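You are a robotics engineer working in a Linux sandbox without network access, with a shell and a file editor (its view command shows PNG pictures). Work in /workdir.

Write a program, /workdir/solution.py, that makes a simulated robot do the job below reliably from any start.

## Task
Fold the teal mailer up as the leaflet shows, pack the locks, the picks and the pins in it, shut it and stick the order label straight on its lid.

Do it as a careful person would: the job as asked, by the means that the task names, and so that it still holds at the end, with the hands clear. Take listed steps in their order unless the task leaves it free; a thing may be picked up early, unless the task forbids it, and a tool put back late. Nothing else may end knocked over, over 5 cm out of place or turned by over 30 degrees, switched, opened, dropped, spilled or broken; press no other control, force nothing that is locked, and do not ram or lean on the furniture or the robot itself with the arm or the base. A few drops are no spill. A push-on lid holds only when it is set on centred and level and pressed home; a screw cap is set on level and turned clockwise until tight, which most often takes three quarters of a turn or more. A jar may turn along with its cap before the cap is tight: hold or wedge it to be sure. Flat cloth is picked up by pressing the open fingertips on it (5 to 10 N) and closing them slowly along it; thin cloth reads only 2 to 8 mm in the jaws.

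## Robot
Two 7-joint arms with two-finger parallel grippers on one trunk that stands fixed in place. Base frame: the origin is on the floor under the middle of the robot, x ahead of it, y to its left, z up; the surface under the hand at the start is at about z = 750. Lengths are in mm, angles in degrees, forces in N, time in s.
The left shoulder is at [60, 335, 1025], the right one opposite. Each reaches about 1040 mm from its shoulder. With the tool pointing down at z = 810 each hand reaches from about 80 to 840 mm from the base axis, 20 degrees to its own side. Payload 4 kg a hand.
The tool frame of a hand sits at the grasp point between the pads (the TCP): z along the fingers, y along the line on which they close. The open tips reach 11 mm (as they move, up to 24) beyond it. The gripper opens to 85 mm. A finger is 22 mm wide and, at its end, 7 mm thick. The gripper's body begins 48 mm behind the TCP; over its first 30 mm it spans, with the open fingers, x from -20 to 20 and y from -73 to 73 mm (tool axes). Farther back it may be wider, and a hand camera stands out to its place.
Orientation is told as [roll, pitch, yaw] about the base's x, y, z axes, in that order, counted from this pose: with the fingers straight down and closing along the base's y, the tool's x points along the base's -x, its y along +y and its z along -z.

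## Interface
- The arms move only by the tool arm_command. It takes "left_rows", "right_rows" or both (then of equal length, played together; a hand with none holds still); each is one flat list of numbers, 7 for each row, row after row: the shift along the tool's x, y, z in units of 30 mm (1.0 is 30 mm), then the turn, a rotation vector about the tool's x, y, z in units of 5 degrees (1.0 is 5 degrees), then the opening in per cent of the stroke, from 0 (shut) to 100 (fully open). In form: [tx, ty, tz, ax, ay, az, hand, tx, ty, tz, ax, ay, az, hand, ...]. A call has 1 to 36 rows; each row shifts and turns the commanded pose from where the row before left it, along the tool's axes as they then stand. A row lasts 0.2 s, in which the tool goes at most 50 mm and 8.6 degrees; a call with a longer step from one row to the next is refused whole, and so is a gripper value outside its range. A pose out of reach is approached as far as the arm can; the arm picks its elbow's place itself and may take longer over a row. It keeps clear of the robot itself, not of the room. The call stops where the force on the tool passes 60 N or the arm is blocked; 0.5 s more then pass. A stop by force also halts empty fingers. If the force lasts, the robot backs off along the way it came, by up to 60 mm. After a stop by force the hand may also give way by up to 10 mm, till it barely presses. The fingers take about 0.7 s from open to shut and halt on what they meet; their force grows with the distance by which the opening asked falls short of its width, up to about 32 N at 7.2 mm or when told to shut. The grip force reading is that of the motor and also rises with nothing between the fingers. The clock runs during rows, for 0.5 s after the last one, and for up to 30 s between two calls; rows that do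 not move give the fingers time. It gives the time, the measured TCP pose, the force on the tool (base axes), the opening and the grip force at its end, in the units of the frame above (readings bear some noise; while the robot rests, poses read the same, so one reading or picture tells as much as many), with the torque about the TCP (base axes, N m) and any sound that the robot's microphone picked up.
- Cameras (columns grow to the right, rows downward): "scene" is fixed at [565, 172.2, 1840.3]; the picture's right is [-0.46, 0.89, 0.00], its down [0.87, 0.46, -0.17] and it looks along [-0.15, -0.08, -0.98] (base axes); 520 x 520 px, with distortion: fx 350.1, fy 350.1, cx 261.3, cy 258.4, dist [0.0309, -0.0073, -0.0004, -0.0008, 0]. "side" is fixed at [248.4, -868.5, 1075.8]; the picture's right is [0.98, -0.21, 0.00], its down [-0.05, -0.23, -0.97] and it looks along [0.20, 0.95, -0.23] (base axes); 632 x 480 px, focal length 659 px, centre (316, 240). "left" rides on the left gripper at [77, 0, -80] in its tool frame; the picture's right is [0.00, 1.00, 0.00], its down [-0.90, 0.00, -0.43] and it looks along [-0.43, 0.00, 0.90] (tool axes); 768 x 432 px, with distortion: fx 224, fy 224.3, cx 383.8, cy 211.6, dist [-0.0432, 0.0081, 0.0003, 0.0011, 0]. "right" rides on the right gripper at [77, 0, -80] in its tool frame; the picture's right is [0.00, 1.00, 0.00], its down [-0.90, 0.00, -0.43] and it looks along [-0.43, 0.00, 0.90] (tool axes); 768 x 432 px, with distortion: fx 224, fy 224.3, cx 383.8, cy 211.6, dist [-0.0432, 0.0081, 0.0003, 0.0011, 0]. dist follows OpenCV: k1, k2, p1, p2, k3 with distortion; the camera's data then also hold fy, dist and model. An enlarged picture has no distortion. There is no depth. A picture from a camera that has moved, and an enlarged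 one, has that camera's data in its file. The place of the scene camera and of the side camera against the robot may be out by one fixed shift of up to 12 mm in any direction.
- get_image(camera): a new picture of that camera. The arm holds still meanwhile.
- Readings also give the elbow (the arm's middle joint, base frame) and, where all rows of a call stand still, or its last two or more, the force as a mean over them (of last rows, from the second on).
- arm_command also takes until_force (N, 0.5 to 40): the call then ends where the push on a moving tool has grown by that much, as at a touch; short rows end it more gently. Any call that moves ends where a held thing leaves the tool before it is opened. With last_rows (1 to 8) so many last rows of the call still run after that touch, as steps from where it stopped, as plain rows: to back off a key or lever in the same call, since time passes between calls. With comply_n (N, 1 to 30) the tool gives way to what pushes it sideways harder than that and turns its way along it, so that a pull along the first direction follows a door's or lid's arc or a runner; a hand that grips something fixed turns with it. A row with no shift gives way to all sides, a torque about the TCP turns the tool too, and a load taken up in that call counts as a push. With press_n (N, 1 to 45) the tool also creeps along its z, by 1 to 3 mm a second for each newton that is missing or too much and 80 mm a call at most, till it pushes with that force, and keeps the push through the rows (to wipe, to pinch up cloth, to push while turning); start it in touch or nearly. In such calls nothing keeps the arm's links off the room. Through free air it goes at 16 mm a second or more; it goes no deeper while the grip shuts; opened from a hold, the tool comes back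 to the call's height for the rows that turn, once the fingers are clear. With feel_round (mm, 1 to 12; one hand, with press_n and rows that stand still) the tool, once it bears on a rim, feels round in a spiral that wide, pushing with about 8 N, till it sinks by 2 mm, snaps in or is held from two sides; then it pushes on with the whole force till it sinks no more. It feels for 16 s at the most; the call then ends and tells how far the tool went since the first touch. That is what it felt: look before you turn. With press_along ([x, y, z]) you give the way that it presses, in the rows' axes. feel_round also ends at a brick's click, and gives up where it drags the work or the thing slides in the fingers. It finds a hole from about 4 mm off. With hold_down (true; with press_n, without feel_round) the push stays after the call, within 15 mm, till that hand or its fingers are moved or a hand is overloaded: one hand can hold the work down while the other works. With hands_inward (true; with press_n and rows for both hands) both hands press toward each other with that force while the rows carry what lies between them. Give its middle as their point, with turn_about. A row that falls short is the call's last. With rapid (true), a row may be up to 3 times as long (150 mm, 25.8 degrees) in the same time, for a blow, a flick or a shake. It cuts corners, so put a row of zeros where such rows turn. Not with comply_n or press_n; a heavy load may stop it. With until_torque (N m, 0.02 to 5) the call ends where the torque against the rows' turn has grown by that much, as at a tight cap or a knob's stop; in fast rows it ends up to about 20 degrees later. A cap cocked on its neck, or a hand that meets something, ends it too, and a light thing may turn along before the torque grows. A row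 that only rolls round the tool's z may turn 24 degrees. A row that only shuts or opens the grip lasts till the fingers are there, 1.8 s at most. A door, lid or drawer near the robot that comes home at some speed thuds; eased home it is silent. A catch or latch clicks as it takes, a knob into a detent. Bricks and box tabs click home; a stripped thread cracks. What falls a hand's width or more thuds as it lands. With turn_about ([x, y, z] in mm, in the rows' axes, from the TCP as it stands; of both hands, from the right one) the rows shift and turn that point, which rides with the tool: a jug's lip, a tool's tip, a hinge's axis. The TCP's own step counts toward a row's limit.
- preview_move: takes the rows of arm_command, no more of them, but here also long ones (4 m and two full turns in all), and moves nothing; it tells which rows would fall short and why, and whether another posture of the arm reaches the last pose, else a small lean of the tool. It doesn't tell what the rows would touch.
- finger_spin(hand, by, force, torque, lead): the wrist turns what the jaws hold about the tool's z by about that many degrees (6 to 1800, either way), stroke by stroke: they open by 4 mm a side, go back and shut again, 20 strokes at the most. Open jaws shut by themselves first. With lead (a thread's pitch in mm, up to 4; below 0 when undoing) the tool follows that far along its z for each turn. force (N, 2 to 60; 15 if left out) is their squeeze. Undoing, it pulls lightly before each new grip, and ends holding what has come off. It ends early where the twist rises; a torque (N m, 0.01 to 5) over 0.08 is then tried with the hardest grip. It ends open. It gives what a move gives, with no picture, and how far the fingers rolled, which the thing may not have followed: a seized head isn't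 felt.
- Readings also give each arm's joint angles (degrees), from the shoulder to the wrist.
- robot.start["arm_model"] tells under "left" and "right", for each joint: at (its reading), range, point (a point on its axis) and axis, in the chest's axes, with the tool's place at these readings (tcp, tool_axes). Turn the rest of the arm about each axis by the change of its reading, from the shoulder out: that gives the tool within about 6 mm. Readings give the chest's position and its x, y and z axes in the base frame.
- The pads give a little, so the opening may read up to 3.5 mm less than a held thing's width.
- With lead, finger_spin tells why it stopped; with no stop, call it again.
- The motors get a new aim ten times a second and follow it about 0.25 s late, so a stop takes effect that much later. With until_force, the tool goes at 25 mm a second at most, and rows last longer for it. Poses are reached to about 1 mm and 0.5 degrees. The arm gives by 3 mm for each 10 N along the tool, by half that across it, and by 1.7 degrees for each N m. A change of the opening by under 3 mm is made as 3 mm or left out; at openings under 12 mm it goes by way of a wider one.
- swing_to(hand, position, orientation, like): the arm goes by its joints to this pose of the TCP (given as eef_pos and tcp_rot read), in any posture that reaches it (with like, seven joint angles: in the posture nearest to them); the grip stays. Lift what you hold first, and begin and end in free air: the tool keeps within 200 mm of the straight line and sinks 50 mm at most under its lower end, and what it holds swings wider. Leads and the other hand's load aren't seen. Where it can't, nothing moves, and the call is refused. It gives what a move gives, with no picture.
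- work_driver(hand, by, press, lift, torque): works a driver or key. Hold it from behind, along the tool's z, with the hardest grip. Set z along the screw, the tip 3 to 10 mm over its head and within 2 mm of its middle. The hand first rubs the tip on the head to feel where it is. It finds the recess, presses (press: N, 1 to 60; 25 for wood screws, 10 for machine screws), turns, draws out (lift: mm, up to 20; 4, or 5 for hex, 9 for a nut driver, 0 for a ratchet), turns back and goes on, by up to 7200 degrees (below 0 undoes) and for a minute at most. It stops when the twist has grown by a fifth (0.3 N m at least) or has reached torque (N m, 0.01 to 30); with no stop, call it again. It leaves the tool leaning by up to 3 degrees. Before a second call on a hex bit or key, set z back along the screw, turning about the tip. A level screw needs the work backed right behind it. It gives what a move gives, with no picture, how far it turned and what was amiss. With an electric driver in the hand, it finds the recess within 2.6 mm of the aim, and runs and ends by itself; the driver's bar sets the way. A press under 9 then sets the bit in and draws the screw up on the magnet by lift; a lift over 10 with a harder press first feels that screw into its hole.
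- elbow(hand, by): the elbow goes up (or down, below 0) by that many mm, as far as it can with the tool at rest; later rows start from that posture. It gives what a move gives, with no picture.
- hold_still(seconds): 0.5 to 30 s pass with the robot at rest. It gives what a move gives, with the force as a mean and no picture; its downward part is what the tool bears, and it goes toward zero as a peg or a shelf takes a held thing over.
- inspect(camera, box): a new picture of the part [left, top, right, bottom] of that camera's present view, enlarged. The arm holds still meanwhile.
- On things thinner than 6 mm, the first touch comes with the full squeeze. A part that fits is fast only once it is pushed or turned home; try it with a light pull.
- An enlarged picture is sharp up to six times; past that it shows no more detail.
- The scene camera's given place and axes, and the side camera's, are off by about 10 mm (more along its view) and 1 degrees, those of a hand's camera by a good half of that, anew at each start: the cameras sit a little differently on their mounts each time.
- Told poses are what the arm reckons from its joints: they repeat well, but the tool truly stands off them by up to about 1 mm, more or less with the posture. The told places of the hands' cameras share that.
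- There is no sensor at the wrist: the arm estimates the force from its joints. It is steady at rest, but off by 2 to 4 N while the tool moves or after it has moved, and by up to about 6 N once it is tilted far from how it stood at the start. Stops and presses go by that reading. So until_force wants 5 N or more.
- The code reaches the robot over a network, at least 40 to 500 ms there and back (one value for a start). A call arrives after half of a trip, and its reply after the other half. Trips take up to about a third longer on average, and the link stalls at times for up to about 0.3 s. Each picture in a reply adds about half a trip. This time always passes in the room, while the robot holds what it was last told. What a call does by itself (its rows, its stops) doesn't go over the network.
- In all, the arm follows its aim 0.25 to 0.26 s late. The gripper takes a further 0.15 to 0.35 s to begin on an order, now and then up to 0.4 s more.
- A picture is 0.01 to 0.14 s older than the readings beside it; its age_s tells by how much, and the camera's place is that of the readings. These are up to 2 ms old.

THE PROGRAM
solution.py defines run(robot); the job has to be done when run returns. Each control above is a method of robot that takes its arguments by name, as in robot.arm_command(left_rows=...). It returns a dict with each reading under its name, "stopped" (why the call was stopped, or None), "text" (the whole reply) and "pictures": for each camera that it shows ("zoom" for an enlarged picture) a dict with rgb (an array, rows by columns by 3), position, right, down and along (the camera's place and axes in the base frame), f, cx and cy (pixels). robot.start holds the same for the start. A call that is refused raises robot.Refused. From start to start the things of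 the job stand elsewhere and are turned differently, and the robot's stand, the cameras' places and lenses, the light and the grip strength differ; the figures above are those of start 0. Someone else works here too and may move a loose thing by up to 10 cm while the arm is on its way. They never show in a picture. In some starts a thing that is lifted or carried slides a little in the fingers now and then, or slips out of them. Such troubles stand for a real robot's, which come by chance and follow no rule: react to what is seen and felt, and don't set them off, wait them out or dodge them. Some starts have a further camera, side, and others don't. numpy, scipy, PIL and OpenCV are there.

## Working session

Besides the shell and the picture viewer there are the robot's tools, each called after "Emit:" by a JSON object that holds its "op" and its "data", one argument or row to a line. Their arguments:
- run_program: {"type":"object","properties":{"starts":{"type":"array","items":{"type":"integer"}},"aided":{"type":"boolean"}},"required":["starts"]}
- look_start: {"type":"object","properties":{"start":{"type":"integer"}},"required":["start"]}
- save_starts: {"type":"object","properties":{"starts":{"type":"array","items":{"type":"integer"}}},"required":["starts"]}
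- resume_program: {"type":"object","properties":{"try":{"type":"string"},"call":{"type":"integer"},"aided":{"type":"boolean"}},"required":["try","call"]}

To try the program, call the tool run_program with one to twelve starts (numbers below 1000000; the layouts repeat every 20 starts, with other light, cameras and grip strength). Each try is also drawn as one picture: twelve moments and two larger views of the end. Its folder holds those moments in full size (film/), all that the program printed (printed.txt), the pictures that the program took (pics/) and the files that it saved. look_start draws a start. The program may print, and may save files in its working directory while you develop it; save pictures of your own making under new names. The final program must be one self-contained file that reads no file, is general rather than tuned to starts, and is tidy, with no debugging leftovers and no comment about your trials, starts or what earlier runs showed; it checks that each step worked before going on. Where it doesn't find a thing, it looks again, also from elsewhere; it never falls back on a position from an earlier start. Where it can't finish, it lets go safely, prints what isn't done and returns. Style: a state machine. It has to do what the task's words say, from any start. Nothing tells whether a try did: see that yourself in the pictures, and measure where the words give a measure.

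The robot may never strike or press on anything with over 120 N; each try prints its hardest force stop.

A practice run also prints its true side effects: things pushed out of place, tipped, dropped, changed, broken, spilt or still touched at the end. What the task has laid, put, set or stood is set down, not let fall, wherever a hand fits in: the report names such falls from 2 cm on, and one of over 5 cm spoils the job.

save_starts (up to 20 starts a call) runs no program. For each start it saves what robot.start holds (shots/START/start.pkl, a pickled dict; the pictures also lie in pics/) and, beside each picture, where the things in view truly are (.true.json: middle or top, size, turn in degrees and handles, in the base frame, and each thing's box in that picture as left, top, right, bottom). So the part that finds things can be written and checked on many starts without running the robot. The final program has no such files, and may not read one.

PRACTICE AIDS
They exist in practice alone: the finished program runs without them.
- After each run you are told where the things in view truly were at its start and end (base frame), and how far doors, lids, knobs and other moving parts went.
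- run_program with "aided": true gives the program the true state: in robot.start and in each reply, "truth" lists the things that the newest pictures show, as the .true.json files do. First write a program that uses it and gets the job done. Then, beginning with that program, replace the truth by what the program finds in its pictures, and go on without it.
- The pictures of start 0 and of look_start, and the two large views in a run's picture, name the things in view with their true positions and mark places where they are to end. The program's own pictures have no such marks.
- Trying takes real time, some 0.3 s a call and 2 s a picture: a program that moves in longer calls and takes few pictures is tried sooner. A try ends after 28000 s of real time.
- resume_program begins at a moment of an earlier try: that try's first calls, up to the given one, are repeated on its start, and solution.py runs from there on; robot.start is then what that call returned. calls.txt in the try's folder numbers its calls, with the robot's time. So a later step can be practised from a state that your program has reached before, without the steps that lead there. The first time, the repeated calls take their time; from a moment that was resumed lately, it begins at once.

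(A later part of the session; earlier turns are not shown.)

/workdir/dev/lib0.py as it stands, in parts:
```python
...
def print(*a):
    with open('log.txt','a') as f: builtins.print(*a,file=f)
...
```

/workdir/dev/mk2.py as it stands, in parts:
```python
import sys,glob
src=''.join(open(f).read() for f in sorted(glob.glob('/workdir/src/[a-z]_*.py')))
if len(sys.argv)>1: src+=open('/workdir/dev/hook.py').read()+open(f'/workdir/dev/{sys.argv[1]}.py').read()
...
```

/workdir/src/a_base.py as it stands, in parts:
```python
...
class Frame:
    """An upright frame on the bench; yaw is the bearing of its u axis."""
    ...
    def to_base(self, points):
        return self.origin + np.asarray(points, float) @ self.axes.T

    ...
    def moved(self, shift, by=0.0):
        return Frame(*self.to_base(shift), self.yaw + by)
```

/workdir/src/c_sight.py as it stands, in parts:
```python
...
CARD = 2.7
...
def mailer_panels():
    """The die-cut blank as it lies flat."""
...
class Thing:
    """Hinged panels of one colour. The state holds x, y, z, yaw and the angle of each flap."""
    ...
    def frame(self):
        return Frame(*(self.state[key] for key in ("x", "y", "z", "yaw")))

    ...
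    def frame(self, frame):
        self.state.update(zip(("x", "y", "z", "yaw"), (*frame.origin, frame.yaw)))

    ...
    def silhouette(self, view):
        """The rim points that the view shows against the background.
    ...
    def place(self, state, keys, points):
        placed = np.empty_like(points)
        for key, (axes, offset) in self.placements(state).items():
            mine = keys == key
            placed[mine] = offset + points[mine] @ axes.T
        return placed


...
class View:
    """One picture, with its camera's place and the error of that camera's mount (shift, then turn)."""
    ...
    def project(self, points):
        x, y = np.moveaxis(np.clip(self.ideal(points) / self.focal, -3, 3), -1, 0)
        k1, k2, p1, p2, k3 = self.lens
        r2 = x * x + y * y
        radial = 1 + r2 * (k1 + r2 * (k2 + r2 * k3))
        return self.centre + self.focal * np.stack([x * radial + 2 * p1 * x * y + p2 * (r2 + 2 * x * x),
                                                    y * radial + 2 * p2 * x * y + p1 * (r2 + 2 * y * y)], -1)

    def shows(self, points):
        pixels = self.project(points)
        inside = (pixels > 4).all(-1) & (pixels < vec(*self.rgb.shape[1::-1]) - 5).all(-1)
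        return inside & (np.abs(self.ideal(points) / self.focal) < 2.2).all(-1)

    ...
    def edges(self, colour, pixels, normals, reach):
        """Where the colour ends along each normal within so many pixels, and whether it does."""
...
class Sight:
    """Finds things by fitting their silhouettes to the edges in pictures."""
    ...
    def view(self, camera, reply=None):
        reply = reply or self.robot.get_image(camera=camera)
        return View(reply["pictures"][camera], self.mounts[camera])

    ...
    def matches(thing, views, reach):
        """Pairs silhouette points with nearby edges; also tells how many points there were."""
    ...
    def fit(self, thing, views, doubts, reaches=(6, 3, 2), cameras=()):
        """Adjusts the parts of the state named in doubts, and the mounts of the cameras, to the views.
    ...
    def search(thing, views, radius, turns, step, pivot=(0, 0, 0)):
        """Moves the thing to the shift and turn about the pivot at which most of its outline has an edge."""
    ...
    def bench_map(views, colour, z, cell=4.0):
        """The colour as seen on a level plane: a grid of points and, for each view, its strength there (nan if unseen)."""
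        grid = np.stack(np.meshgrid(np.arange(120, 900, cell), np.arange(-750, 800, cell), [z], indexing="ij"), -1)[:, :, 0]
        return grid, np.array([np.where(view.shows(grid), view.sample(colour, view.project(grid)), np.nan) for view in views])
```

```bash
cd /workdir; cat dev/lib0.py; cat dev/sheet.py dev/log.sh dev/vis.py; ls runs | tail -20
```

```text
import numpy as np, cv2, math
from scipy.spatial.transform import Rotation as Rot
R0 = np.diag([-1.0, 1.0, -1.0])
HANDS=('left','right')
np.set_printoptions(precision=1,suppress=True,linewidth=200)
def rpy2R(rpy): return Rot.from_euler('xyz', rpy, degrees=True).as_matrix() @ R0
def R2rpy(R): return Rot.from_matrix(R @ R0.T).as_euler('xyz', degrees=True)
def unit(v):
    v=np.asarray(v,float); return v/np.linalg.norm(v)
def rot(axis,deg): return Rot.from_rotvec(unit(axis)*math.radians(deg)).as_matrix()
def sind(a): return math.sin(math.radians(a))
def cosd(a): return math.cos(math.radians(a))
def frame(z, x):
    z=unit(z); x=np.asarray(x,float); x=unit(x-z*(x@z)); return np.column_stack([x,np.cross(z,x),z])
def reach(g):
    y=37-42.5*(1-g/100); return 11+math.sqrt(57.5**2-y*y)-44
import builtins
_LOG=[]
def print(*a):
    with open('log.txt','a') as f: builtins.print(*a,file=f)
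class Bot:
    def __init__(s, robot):
        s.r=robot; s.last=robot.start
        s.p={};s.R={}
        for h in HANDS: s.sync(h)
        s.g={h:float(np.clip(s.last[h+'_opening']/0.85,0,100)) for h in HANDS}
        for h in HANDS:
            if s.g[h]<3: s.g[h]=0
        s.o=np.zeros(3); s.B=np.eye(3); s.n=0; s.seen={}
        if RESUME:
            s.n=RESUME['n']; LID[0]=RESUME.get('lid',58); s.o=np.array(RESUME['o']); s.B=np.array(RESUME['B']); s.g=RESUME['g']
            s.p={h:np.array(v) for h,v in RESUME['p'].items()}; s.R={h:np.array(v) for h,v in RESUME['R'].items()}
    def dump(s):
        import json
        with open('state.txt','a') as f: f.write(json.dumps(dict(n=s.n,lid=float(LID[0]),o=s.o.tolist(),B=s.B.tolist(),g=s.g,p={h:v.tolist() for h,v in s.p.items()},R={h:v.tolist() for h,v in s.R.items()},m={k:list(map(float,s.last[k])) for k in s.last if k.endswith(('eef_pos','tcp_rot','joint angles','wrist_force','wrist_torque'))}))+'\n')
    def wait(s,t):
        s.last=s.r.hold_still(seconds=t); s.n+=1; s.dump(); print(f'#{s.n} wait {t}',s.angles(quiet=True)['txt'],[l for l in s.last['text'].split('\n') if not l.startswith(('left','right','chest','time_s'))] or '')
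    def setbox(s,c,yaw):
        s.o=np.array([c[0],c[1],750.]); s.B=rot([0,0,1],yaw)
    def sync(s,h):
        s.p[h]=np.array(s.last[h+'_eef_pos']); s.R[h]=rpy2R(s.last[h+'_tcp_rot'])
    def W(s,tip,R,g):
        R=s.B@R
        return (s.o+s.B@np.array(tip,float)-R[:,2]*reach(g),R,g)
    def tip(s,h,meas=True):
        if meas:
            R=rpy2R(s.last[h+'_tcp_rot']); p=np.array(s.last[h+'_eef_pos'])
        else: R,p=s.R[h],s.p[h]
        return s.B.T@(p+R[:,2]*reach(s.g[h])-s.o)
    def line(s,start,wps,step=40,ang=8):
        out=[]; p0,Ra,_=start
        for p,R,g in wps:
            rv=Rot.from_matrix(Ra.T@R).as_rotvec(); roll=np.linalg.norm(p-p0)<1e-6 and np.linalg.norm(rv[:2])<1e-6
            n=max(1,math.ceil(np.linalg.norm(p-p0)/step-1e-6),math.ceil(np.degrees(np.linalg.norm(rv))/(23 if roll and ang>=8 else ang)-1e-6))
            out+=[(p0+(p-p0)*i/n,Ra@Rot.from_rotvec(rv*i/n).as_matrix(),g) for i in range(1,n+1)]
            p0,Ra=p,R
        return out
    def cur(s,h): return (s.p[h],s.R[h],s.g[h])
    def limb(s,h,p,R):
        sh=np.array([60,335 if h=='left' else -335,1025.]); w=p-310*R[:,2]; d=np.linalg.norm(w-sh); e=(w-sh)/d; d=min(max(d,150),730)
        a=(421**2-314**2+d*d)/(2*d)
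        return sh,sh+e*a+unit(Z-e*e[2])*math.sqrt(max(421**2-a*a,1)),w
    def P(s,h,tip,R,g=0,push=None):
        p,R,g=s.W(tip,R,g)
        if push is None: return p,R,g
        F=s.B@np.array(push,float); sh,el,w=s.limb(h,p,R); z=R[:,2]; t=p+z*reach(g)
        n=unit(np.cross(el-sh,w-el)); m=unit(np.cross(w-el,z)+1e-6*n)
        d=0.3*z*(z@F)+0.15*(F-z*(z@F)); turn=np.zeros(3)
        for at,ax,k in ((sh,Z,1030),(sh,n,1030),(sh,unit(el-sh),1030),(el,n,1030),(w,unit(w-el),700),(w,m,700)):
            a=ax*(ax@np.cross(t-at,F))/1000/k; turn+=a; d+=np.cross(a,p-at)
        return p+d,Rot.from_rotvec(turn).as_matrix()@R,g
    def split(s,h,p,R):
        z=R[:,2]; ax=np.cross(-Z,z); an=math.atan2(np.linalg.norm(ax),-z[2]); rv=unit(ax)*an if an>1e-6 else np.zeros(3)
        x=Rot.from_rotvec(-rv).apply(R[:,0]); az=math.degrees(math.atan2(p[1]-(335 if h=='left' else -335),p[0]-60))
        return rv,(math.degrees(math.atan2(x[1],x[0]))-az+180)%360-180+az
    def swing(s,h,goal,start=None,spin_at=0):
        p0,Ra,g0=start or s.cur(h); p1,Rb,g=goal
        (ra,a),(rb,b)=s.split(h,p0,Ra),s.split(h,p1,Rb)
        n=max(1,math.ceil(np.linalg.norm(p1-p0)/45),math.ceil((np.degrees(np.linalg.norm(rb-ra))+abs(b-a))/8.4))
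        return [(p0+(p1-p0)*t,Rot.from_rotvec(ra+(rb-ra)*t).as_matrix()@rot(Z,a+(b-a)*t+180)@R0,g) for t in np.arange(1,n+1)/n]
    def fly(s,h,pre,goal,post=(),step=40,spin_at=0):
        out=s.line(s.cur(h),pre,step); st=out[-1] if out else s.cur(h)
        out+=s.swing(h,goal,st,spin_at)
        return out+s.line(out[-1],post,step)
    def up(s,h,z,g=None):
        p,R,g0=s.cur(h); tipz=p[2]+R[2,2]*reach(g0)
        return (p+Z*max(0,750+z-tipz),R,g0 if g is None else g)
    def send(s,paths,tag='',**kw):
        N=max(len(v) for v in paths.values())
        paths={h:list(v)+[v[-1]]*(N-len(v)) for h,v in paths.items()}
        for i in range(0,N,36):
            rows={}
            for h,v in paths.items():
                p0,Ra=s.p[h],s.R[h]; rows[h]=[]
                for p,R,g in v[i:i+36]:
                    r=[*(Ra.T@(p-p0)/30),*(np.degrees(Rot.from_matrix(Ra.T@R).as_rotvec())/5)]
                    rows[h]+=[round(float(x),7) for x in r]+[float(g)]; p0,Ra=p,R
                s.p[h],s.R[h],s.g[h]=p0,Ra,g
            s.last=s.r.arm_command(**{h+'_rows':r for h,r in rows.items()},**kw); s.n+=1
            extra=[l for l in s.last['text'].split('\n') if not l.startswith(('left_','right_','chest','time_s','stopped in','left joints','right joints'))]
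            if extra: print('   TEXT',extra)
            if s.last['stopped'] or any('short' in l for l in extra):
                for h in rows: s.sync(h)
                break
        f=lambda v,d=1:' '.join(f'{x:.{d}f}' for x in v)
        txt=f'#{s.n} {tag}'; bad=False
        for h,v in paths.items():
            e=np.degrees(Rot.from_matrix(v[-1][1].T@rpy2R(s.last[h+'_tcp_rot'])).magnitude())
            aim=s.B.T@(v[-1][0]+v[-1][1][:,2]*reach(v[-1][2])-s.o); d=s.tip(h)-aim; aim=s.tip(h); F=s.B.T@np.array(s.last[h+'_wrist_force'])
            txt+=f" {h[0]}[{f(aim,0)}]"+(f" d{np.linalg.norm(d):.0f}" if np.linalg.norm(d)>2.5 else '')+(f' {e:.0f}deg' if e>2.5 else '')+(f" F({f(F,0)})" if np.abs(F).max()>2.5 else '')
            if s.g[h]<90 and s.last[h+'_opening']>s.g[h]*.85+1: txt+=f" op{s.last[h+'_opening']:.1f}"
            bad=bad or np.linalg.norm(d)>12+np.linalg.norm(F)
        if s.last['stopped']: txt+=' STOP '+s.last['stopped'][:100]
        print(txt,'|',s.angles(quiet=True)['txt']); s.dump()
        if bad: print(s.last['text']); raise SystemExit('off path')
        return s.last
    def play(s,paths,step=40,ang=8,tag='',**kw):
        out={h:[] for h in paths}; cur={h:s.cur(h) for h in paths}
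        for k in range(max(len(v) for v in paths.values())):
            goal={h:v[min(k,len(v)-1)] for h,v in paths.items()}
            n=max(len(s.line(cur[h],[goal[h]],step,min(ang,7.99))) for h in paths)
            for h in paths:
                p0,Ra,_=cur[h]; p,R,g=goal[h]; rv=Rot.from_matrix(Ra.T@R).as_rotvec()
                out[h]+=[(p0+(p-p0)*i/n,Ra@Rot.from_rotvec(rv*i/n).as_matrix(),g) for i in range(1,n+1)]
            cur=goal
        return s.send(out,tag,**kw)
    def go(s,h,*wps,**kw): return s.play({h:[s.P(h,*w) for w in wps]},**kw)
    def two(s,paths,**kw): return s.play({h:[s.P(h,*w) for w in v] for h,v in paths.items()},**kw)
    def path(s,h,over=None,to=(),slow=(),lift=None,spin_at=0):
        out=s.line(s.cur(h),[s.up(h,lift)]) if lift else []
        last=lambda:out[-1] if out else s.cur(h)
        if over is not None: out+=s.swing(h,s.P(h,*over),last(),spin_at)
        out+=s.line(last(),[s.P(h,*w) for w in to])
        return out+s.line(last(),[s.P(h,*w) for w in slow],7)
    def all(s):
        s.look('scene',(0,20,30),190)
    def look(s,cam,c=(0,0,20),r=160,show=True):
        pic=s.r.start['pictures'].get(cam) if cam in('scene','side') else None
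        if cam in ('scene','side'):
            pic=CAMS[cam]
            d=s.o+s.B@np.array(c,float)-pic[0]; z=d@pic[3]
            x,y=pic[5]+pic[4]*(d@pic[1])/z,pic[6]+pic[4]*(d@pic[2])/z; k=pic[4]*r/z
            a=0.76 if cam=='side' else 1
            out=s.r.inspect(camera=cam,box=[int(max(0,x-k)),int(max(0,y-k*a)),int(x+k),int(y+k*a)])
        else: out=s.r.get_image(camera=cam)
        s.n+=1
        if show: s.angles(out)
        s.dump()
        return out
    def angles(s,out=None,quiet=False):
        out=out or s.last; t=out.get('truth') or []
        txt=[]; A={short(x['name']):x.get('now',x) for x in t}
        for k,x in A.items():
            if k=='teal_mailer':
                c=s.B.T@(np.array(x['centre'])-s.o); yaw=x['yaw']-np.degrees(np.arctan2(s.B[1,0],s.B[0,0]))
                st=f"box({c[0]:.0f},{c[1]:.0f},{c[2]:.0f}) {yaw:.0f}deg"+(f" tilt {x['tilt']}" if x['tilt'] else '')
            elif not isinstance(x,dict): st=f'{x:.0f}'.replace('-0','0')
            else: continue
            if s.seen.get(k,'0')!=st: txt.append(st if k=='teal_mailer' else f'{k}={st}')
            s.seen[k]=st
        A['txt']=' '.join(sorted(txt))
        if not quiet and txt: print(f'#{s.n}   ',A['txt'])
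        return A
def short(n):
    return n.replace('teal mailer ','').replace('right ','R').replace('left ','L').replace(' wall','').replace(' ','_')
Z=np.array([0,0,1.])
def lean(d,t,cam):
    d=unit(d); return frame(-d*sind(t)-Z*cosd(t),cam)
def relocate(b):
    A=b.angles(quiet=True)['teal_mailer']; b.setbox(A['centre'],A['yaw'])

def tilt(du,dv,cam):
    # hand leans by du degrees toward +u and dv degrees toward +v
    t=math.hypot(du,dv)
    return lean([du,dv,0] if t>1e-9 else [1,0,0],t,cam)
def press_z(R):
    c=abs(R[2,2]); return 2.6+11*abs(R[2,0])+7*abs(R[2,1])
def HAND(s): return 'right' if s>0 else 'left'
def pw(t,keys):
    keys=np.array(keys,float); return np.array([np.interp(t,keys[:,0],keys[:,k]) for k in range(1,keys.shape[1])])

def kinematics(m,q):
    R=np.eye(3); t=np.zeros(3); P=[];A=[]
    for p,a,d in zip(m['point'],m['axis'],np.array(q)-m['at']):
        p=R@p+t; a=R@unit(a); P.append(p);A.append(a); Q=rot(a,d); R=Q@R; t=Q@(t-p)+p
    return np.array(P)+[0,0,1025],np.array(A),R@m['tcp']+t+[0,0,1025],R@np.array(m['tool_axes']).T
import sys,glob,os
from PIL import Image, ImageDraw
run=sys.argv[1]
d=sorted(glob.glob('/workdir/runs/*'),key=os.path.getmtime)[-1] if run=='l' else sorted(glob.glob(f'/workdir/runs/{int(run):03d}_*'))[0]
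fs=[f for f in sorted(glob.glob(d+'/pics/*.png')) if not os.path.basename(f).startswith('000')]
w=int(sys.argv[2]) if len(sys.argv)>2 else 480
if len(sys.argv)>3:
    sel=sys.argv[3]
    if ':' in sel: fs=eval(f'fs[{sel}]')
    elif sel[0].isalpha(): fs=[f for f in fs if sel in f.split('/')[-1]]
    else: fs=[f for f in fs if str(int(os.path.basename(f).split('_')[0])) in sel.split(',')]
nc=min(len(fs),max(1,1600//w)); ims=[]
for f in fs:
    im=Image.open(f).convert('RGB'); k=min(w/im.width,0.76*w/im.height); im=im.resize((int(im.width*k),int(im.height*k)),Image.LANCZOS)
    ImageDraw.Draw(im).text((3,3),os.path.basename(f)[:-4],fill=(255,0,0)); ims.append(im)
h=max(i.height for i in ims)
W=Image.new('RGB',(nc*w,h*((len(ims)+nc-1)//nc)))
for i,im in enumerate(ims): W.paste(im,((i%nc)*w,(i//nc)*h))
W.save('/tmp/a.png'); print(d,len(fs),W.size)
#!/bin/bash
d=$(ls -dt /workdir/runs/*/ | head -1); cat $d/log.txt 2>/dev/null | cut -c1-${1:-220}; tail -5 $d/printed.txt | cut -c1-300
import numpy as np, cv2, json
from PIL import Image
def load(path):
    d=json.load(open(path.replace('.png','.json')))
    for k in('position','right','down','along'): d[k]=np.array(d[k],float)
    d['rgb']=np.array(Image.open(path).convert('RGB'))
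    return d
def project(c,P):
    P=np.asarray(P,float)-c['position']
    z=P@c['along']; x=(P@c['right'])/z; y=(P@c['down'])/z
    if 'dist' in c:
        k1,k2,p1,p2,k3=c['dist']; r2=x*x+y*y; k=1+r2*(k1+r2*(k2+r2*k3))
        x,y=x*k+2*p1*x*y+p2*(r2+2*x*x), y*k+p1*(r2+2*y*y)+2*p2*x*y
    return np.stack([c['cx']+c['f']*x,c['cy']+c.get('fy',c['f'])*y],-1)
def rect(c,x0,x1,y0,y1,z,s):
    X,Y=np.meshgrid(np.arange(x1,x0,-1/s),np.arange(y1,y0,-1/s),indexing='ij')
    uv=project(c,np.stack([X,Y,np.full_like(X,z)],-1)).astype(np.float32)
    return cv2.remap(c['rgb'],uv[...,0],uv[...,1],cv2.INTER_CUBIC)
042_start0
043_start0
044_start0
045_start0
046_start0
047_start0
048_start0
049_start0
050_start0
051_start0
052_start0
053_start0
054_start0
055_start0
056_start0
056_start11
056_start16
056_start18
056_start2
056_start5
```

```bash
cd /workdir; cat > dev/off.py <<'E'
import glob,pickle,sys,time
src=''.join(open(f).read() for f in sorted(glob.glob('/workdir/src/[a-z]_*.py')))
exec(compile(src,'sol','exec'))
np.set_printoptions(precision=1,suppress=True,linewidth=200)
def load(path):
    d=pickle.load(open(path,'rb'))
    for v in d['pics'].values(): v['rgb']=cv2.imdecode(v['rgb'],1)
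    return d
def draw(view,things,scale=1,crop=None):
    im=cv2.resize(view.rgb.astype(np.uint8),None,fx=scale,fy=scale,interpolation=cv2.INTER_CUBIC)
    allp=[]
    for t in things:
        k,p,n=t.silhouette(view)
        if not len(k): continue
        px=view.project(t.place(t.state,k,p)); tg,good=view.edges(t.colour,px,n,2); allp.append(px)
        for q,g in zip(px,good): cv2.circle(im,tuple(np.round(((q+.5)*scale-.5)*8).astype(int).tolist()),8 if scale<2 else 12,(0,255,0) if g else (255,0,0),-1,cv2.LINE_AA,3)
    if crop and allp:
        a=np.concatenate(allp); lo=np.maximum(a.min(0)-crop,0)*scale; hi=(a.max(0)+crop)*scale
        im=im[int(lo[1]):int(hi[1]),int(lo[0]):int(hi[0])]
    return im
def sheet(ims,nc=2,path='/tmp/a.png'):
    h=max(i.shape[0] for i in ims); w=max(i.shape[1] for i in ims); S=np.zeros((h*((len(ims)+nc-1)//nc),w*nc,3),np.uint8)
    for k,i in enumerate(ims): S[k//nc*h:k//nc*h+i.shape[0],k%nc*w:k%nc*w+i.shape[1]]=i
    cv2.imwrite(path,S[...,::-1])
E
cat > /tmp/t1.py <<'E'
exec(open('/workdir/dev/off.py').read())
fs=sorted(glob.glob('/workdir/runs/056_start5/view*.pkl'))
ims=[]
for f in fs[1:]:
    d=load(f)
    for k,v in d['pics'].items(): ims.append(v['rgb'])
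sheet(ims)
for k,v in d['truth'].items(): print(k,{a:b for a,b in v.items() if a in('centre','yaw','size','now')}) if 'now' not in v else None
E
python3 /tmp/t1.py
```

```text
teal_mailer {'centre': [511.0, 155.0, 751.0], 'size': [176.0, 103.0, 3.0], 'yaw': -107.0}
locks {'centre': [485.0, 487.0, 767.0], 'size': [58.0, 36.0, 16.0], 'yaw': 86.0}
inside {'size': [132.0, 76.0], 'yaw': -107.0}
picks {'centre': [624.0, 471.0, 767.0], 'size': [56.0, 38.0, 16.0], 'yaw': 88.0}
pins {'centre': [554.0, 479.0, 767.0], 'size': [60.0, 32.0, 16.0], 'yaw': 79.0}
order_label {'centre': [490.0, -258.0, 825.0], 'size': [90.0, 66.0, 0.0], 'yaw': -91.0}
goods_board {'centre': [554.0, 479.0, 754.0], 'size': [130.0, 220.0, 9.0], 'yaw': 83.0}
label_feeder {'centre': [540.0, -258.0, 787.0], 'size': [120.0, 118.0, 75.0], 'yaw': -91.0}
```

View /tmp/a.png

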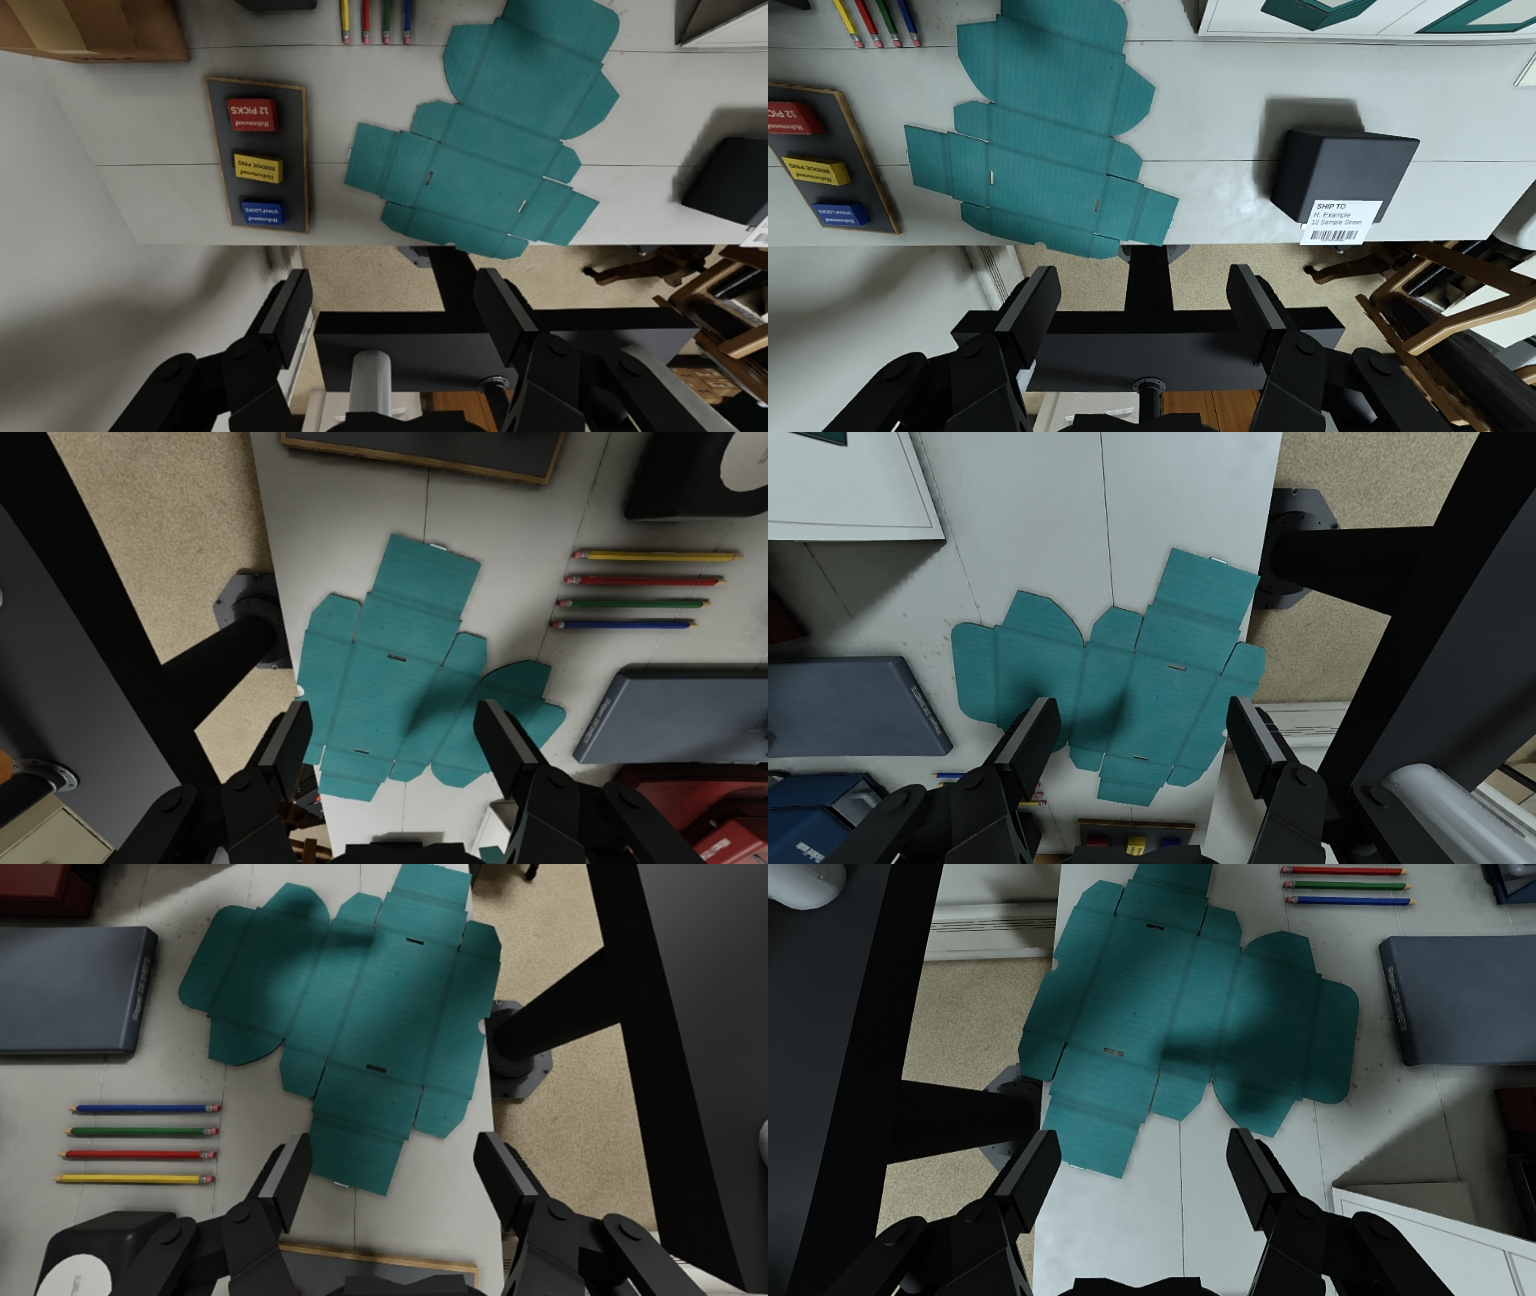

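View /workdir/start0/pics/000_scene.png

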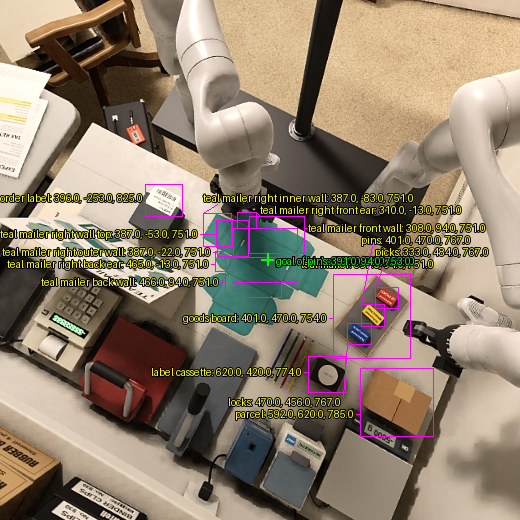

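```bash
cd /workdir; cat > /tmp/t2.py <<'E'
exec(open('/workdir/dev/off.py').read())
for st in (0,2,5,11,16,18):
    fs=sorted(glob.glob(f'/workdir/runs/056_start{st}/view*.pkl'))
    S=Sight(None); views=[]
    for f in fs:
        d=load(f)
        for k,v in d['pics'].items():
            if k!='scene': views.append(View(v,S.mounts[k]))
    tr=d['truth']['teal_mailer']
    box=Thing('m','teal',mailer_panels(),CARD)
    t0=time.time()
    grid,teal=S.bench_map(views[2:4],'teal',750)
    cover=cv2.GaussianBlur((np.nan_to_num(teal).max(0)>0.3).astype(np.float32),(0,0),20)
    box.frame=Frame(*grid.reshape(-1,3)[cover.argmax()],-90).moved([0,-45,0])
    a=box.frame.origin.copy()
    S.search(box,views[2:4],70,np.arange(-48,49,4),7,(0,45,0))
    b=(*box.frame.origin,box.frame.yaw); t1=time.time()
    sc=S.fit(box,views[2:],dict(x=20,y=20,yaw=10),(12,6,3,2),('left','right'))
    print(st,tr['centre'],tr['yaw'],a,np.array(b),box.frame.origin,round(box.frame.yaw,2),round(sc,2),'t',round(t1-t0,1),round(time.time()-t1,1))
    print('   ',np.round(S.mounts['left'],2).tolist(),np.round(S.mounts['right'],2).tolist())
    if st==5: sheet([draw(v,[box]) for v in views[2:]])
E
python3 /tmp/t2.py
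```

```text
0 [387.0, 94.0, 751.0] -90.0 [391.  94. 750.] [384. 101. 750. -90.] [386.5  94.2 750. ] -90.2 0.82 t 0.3 3.0
    [3.21, -2.91, -12.3, 0.19, 0.04, 0.61] [2.39, -7.84, 2.05, 0.08, -0.28, -0.12]
2 [320.0, -35.0, 751.0] -117.0 [307. -70. 750.] [ 324.9  -37.7  750.  -114. ] [318.9 -34.5 750. ] -116.34 0.74 t 0.3 3.1
    [-1.45, 2.06, 5.09, -0.23, 0.09, -0.09] [-1.99, 4.1, 17.72, -0.17, -0.09, 0.1]
5 [511.0, 155.0, 751.0] -107.0 [503. 150. 750.] [ 504.7  155.4  750.  -106. ] [510.9 154.7 750. ] -106.24 0.77 t 0.3 3.0
    [-6.68, -4.96, 0.01, 0.11, 0.58, -0.24] [3.52, -3.64, 6.22, 0.09, 0.45, 0.24]
11 [550.0, -30.0, 751.0] -69.0 [571.   2. 750.] [545.7 -20.4 750.  -70. ] [549.9 -30.1 750. ] -68.93 0.86 t 0.3 2.9
    [-5.08, -1.94, -10.34, -0.42, -0.08, -0.47] [2.94, -0.74, 4.38, 0.07, 0.7, 0.48]
16 [431.0, -147.0, 751.0] -55.0 [ 423. -126.  750.] [ 431.6 -145.5  750.   -54. ] [ 431.5 -147.4  750. ] -55.42 0.77 t 0.3 3.1
    [-2.07, 2.12, -3.31, 0.7, 0.06, 0.91] [-0.55, 2.01, 0.14, 0.45, -0.56, 0.8]
18 [354.0, -87.0, 751.0] -83.0 [351. -82. 750.] [358.4 -88.3 750.  -82. ] [353.7 -86.8 750. ] -82.28 0.77 t 0.3 3.0
    [-3.97, 7.99, 4.11, 0.05, 0.03, -0.43] [0.48, -7.98, -0.13, -0.49, 0.47, -0.21]
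```

View /tmp/a.png

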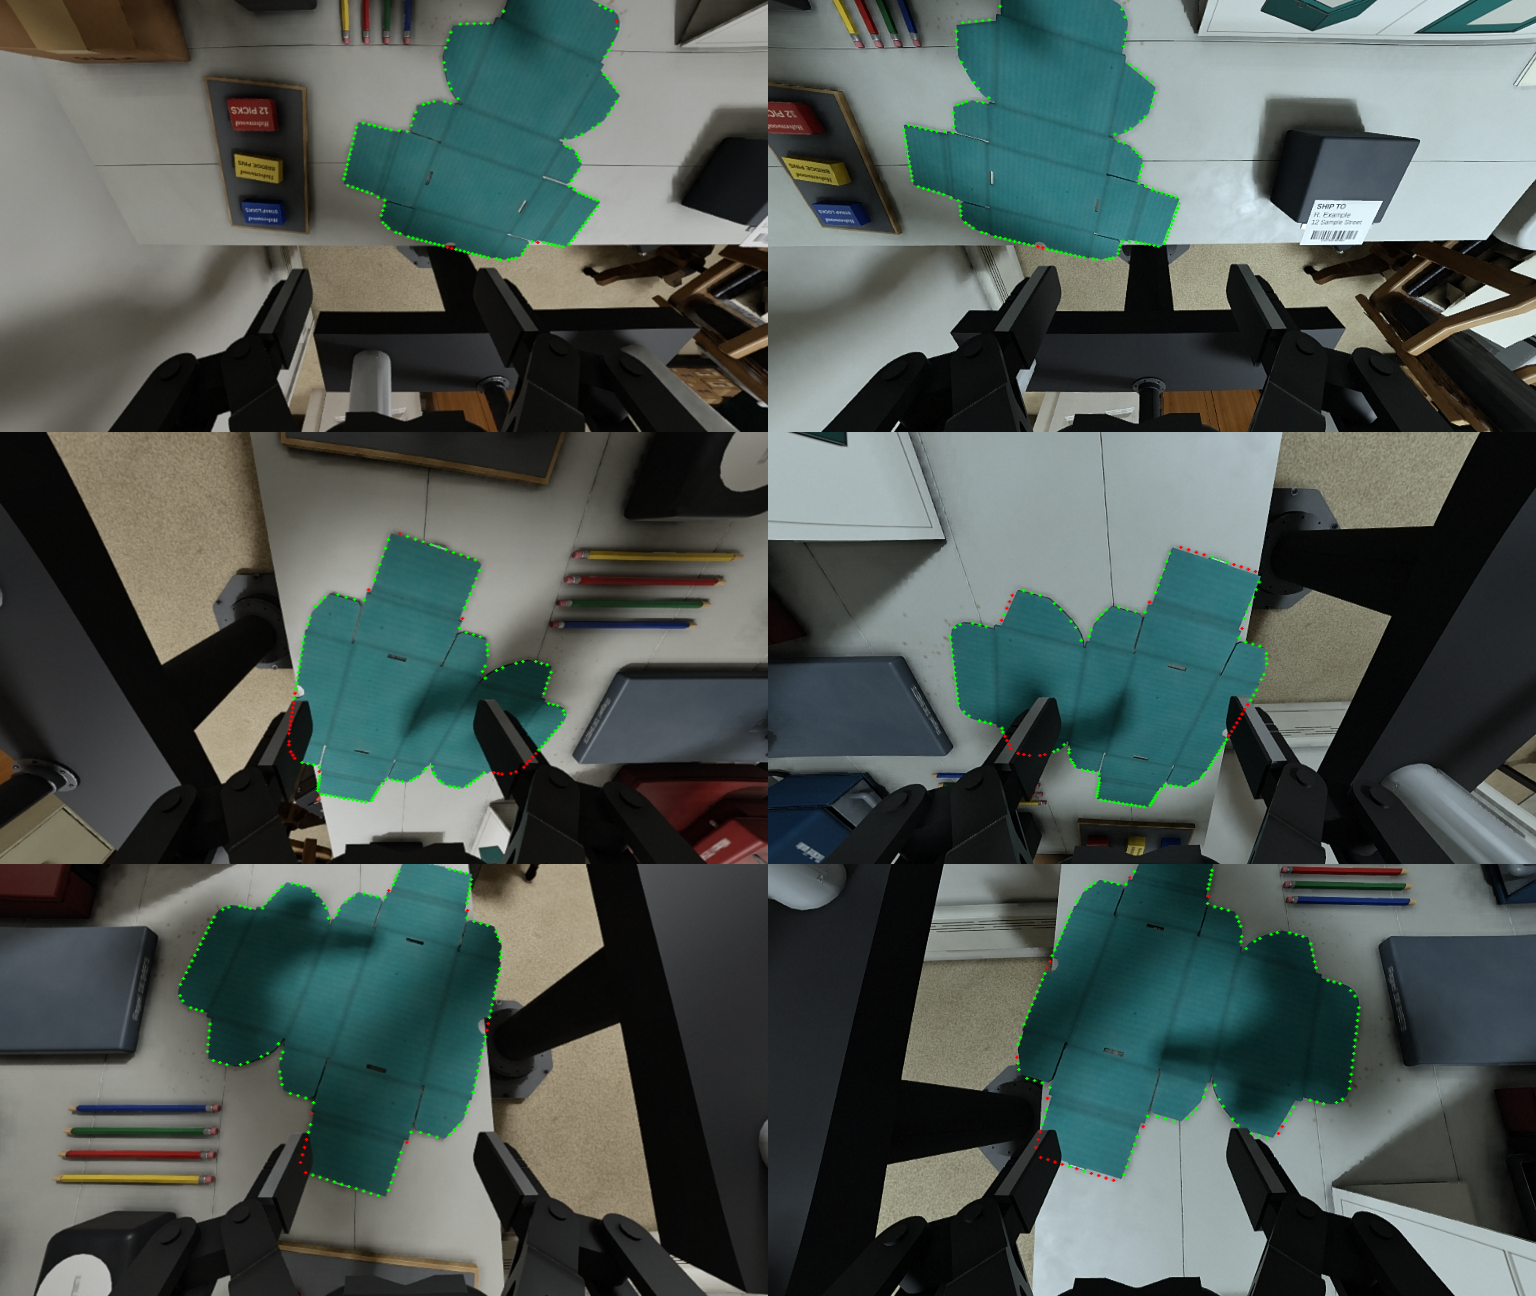

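```bash
cd /workdir; cat > /tmp/t3.py <<'E'
exec(open('/workdir/dev/off.py').read())
acc=[];res={}
s=3
gu,gv=np.meshgrid(np.arange(-215,215,1/s),np.arange(265,-115,-1/s))
for st in (0,2,5,11,16,18):
    fs=sorted(glob.glob(f'/workdir/runs/056_start{st}/view*.pkl'))
    S=Sight(None); views=[]
    for f in fs:
        d=load(f)
        for k,v in d['pics'].items():
            if k!='scene': views.append(View(v,S.mounts[k]))
    tr=d['truth']['teal_mailer']
    box=Thing('m','teal',mailer_panels(),CARD)
    box.frame=Frame(*tr['centre'][:2],750,tr['yaw'])
    sc=S.fit(box,views[2:],dict(x=20,y=20,yaw=10),(12,6,3,2),('left','right'))
    P=box.frame.to_base(np.stack([gu,gv,np.full_like(gu,CARD)],-1))
    for v in views[2:]:
        px=v.project(P).astype(np.float32)
        im=cv2.remap(v.rgb,px[...,0],px[...,1],cv2.INTER_CUBIC); im[~v.shows(P)]=np.nan
        im[im.max(2)<25]=np.nan
        acc.append(im/np.nanmedian(im[...,1])*110)
    ms,_=S.matches(box,views[2:],4)
    for m in ms:
        pl=box.place(box.state,m.keys,m.points); px=m.view.project(pl); miss=((m.targets-px)*m.normals).sum(1)
        g=np.stack([((m.view.project(pl+a)-px)*m.normals).sum(1) for a in (U,V)],1); k=np.linalg.norm(g,axis=1)
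        for key,p,e in zip(m.keys,m.points,miss/k): res.setdefault((key,round(p[0]),round(p[1])),[]).append(e)
A=np.clip(np.nanmedian(np.array(acc)[:, :, :],0),0,255).astype(np.uint8)
for k,c in box.corners.items():
    pts=np.stack([(c[:,0]+215)*s,(265-c[:,1])*s],1); cv2.polylines(A,[np.round(pts*8).astype(np.int32)],True,(255,0,0),1,cv2.LINE_AA,3)
for (key,u,v),e in res.items():
    if len(e)>8: cv2.putText(A,f'{np.median(e):.1f}',(int((u+215)*s)-10,int((265-v)*s)+4),0,0.33,(255,255,0) if abs(np.median(e))<.7 else (0,0,255),1,cv2.LINE_AA)
cv2.imwrite('/tmp/a.png',A[...,::-1])
E
python3 /tmp/t3.py 2>&1 | tail -3
```

```text
(no output)
```

View /tmp/a.png

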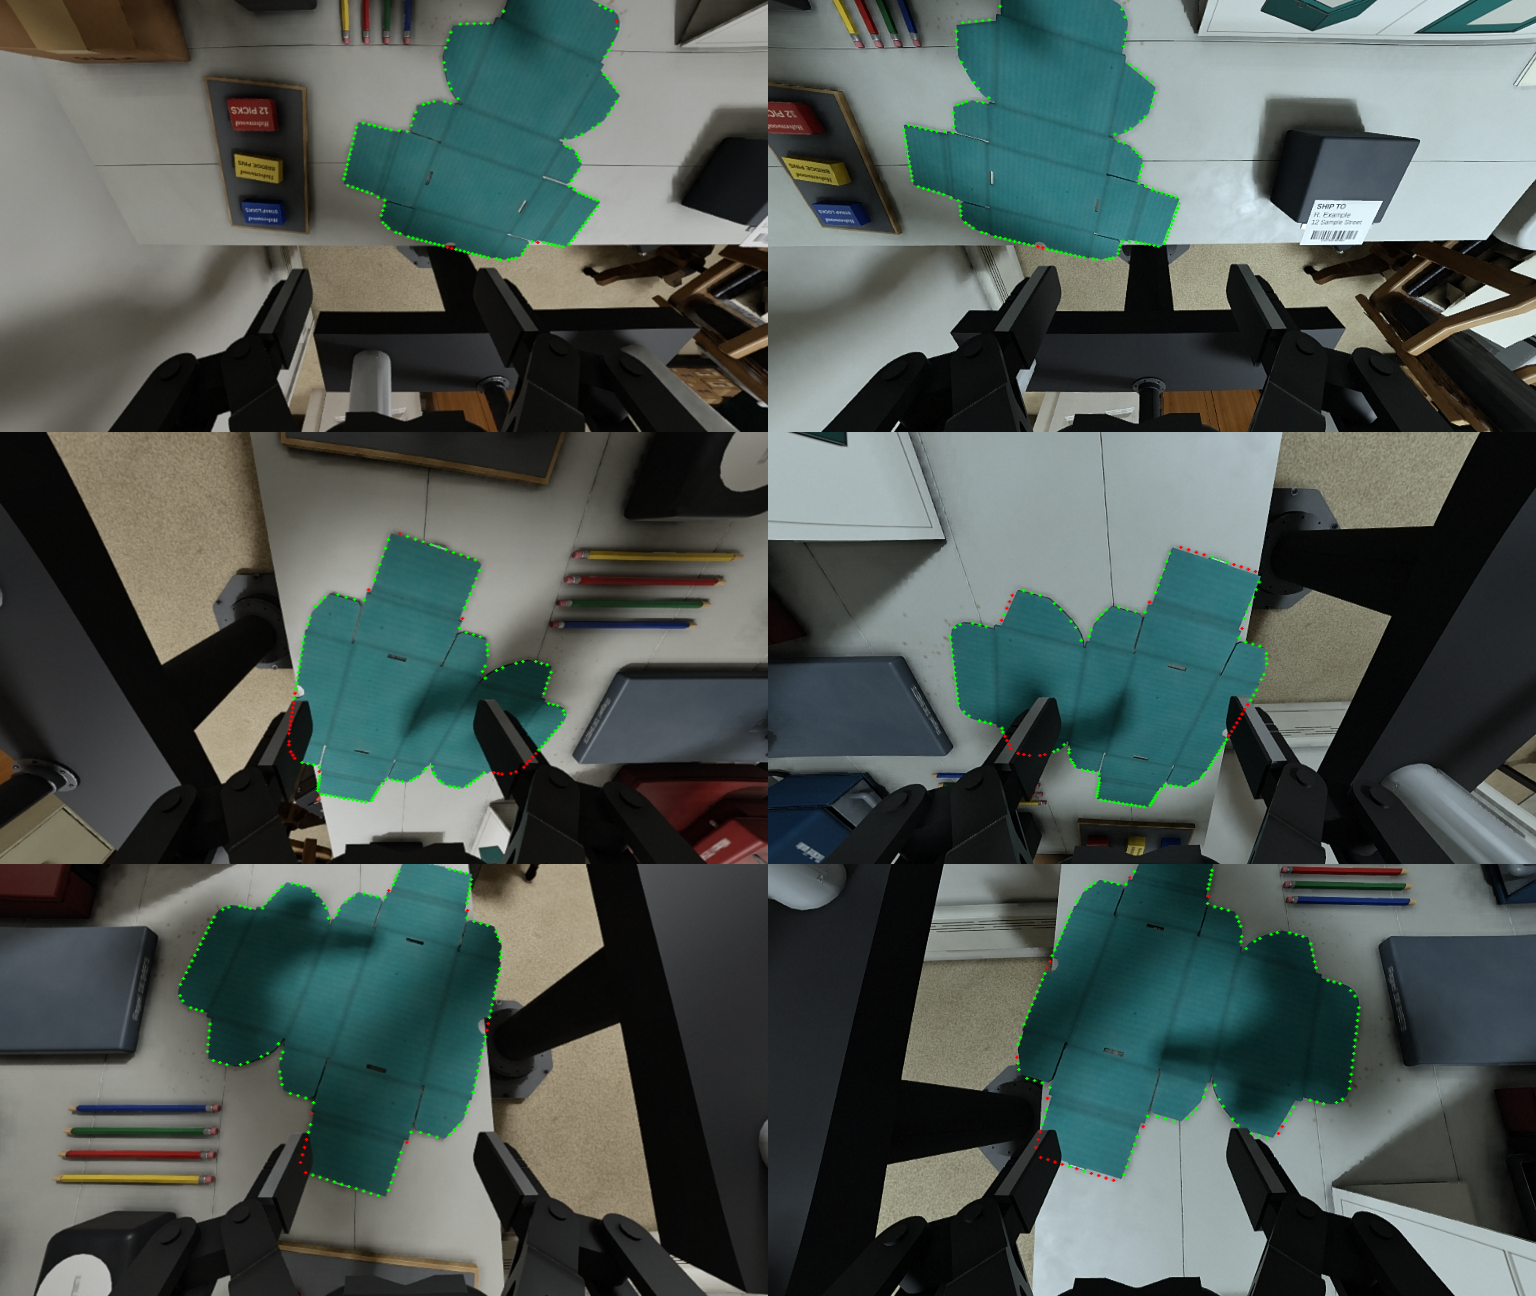

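```bash
cd /workdir; free -m | head -2; sed -i 's/acc.append(im\/np.nanmedian(im\[...,1\])\*110)/acc.append(np.nan_to_num(im\/np.nanmedian(im[...,1])*110,nan=0).clip(0,255).astype(np.uint8))/; s/^A=np.clip.*/acc=np.array(acc); A=np.stack([np.nan_to_num(np.nanmedian(np.where(acc[:,i]==0,np.nan,acc[:,i]),0)) for i in range(acc.shape[1])]).astype(np.uint8)/' /tmp/t3.py; python3 /tmp/t3.py 2>&1 | tail -3; echo rc ${PIPESTATUS[0]}; ls -l /tmp/a.png
```

```text
               total        used        free      shared  buff/cache   available
Mem:            3984         256        3817          13          69        3728
rc 0
-rw-r--r-- 1 agent agent 1283470 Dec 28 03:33 /tmp/a.png
```

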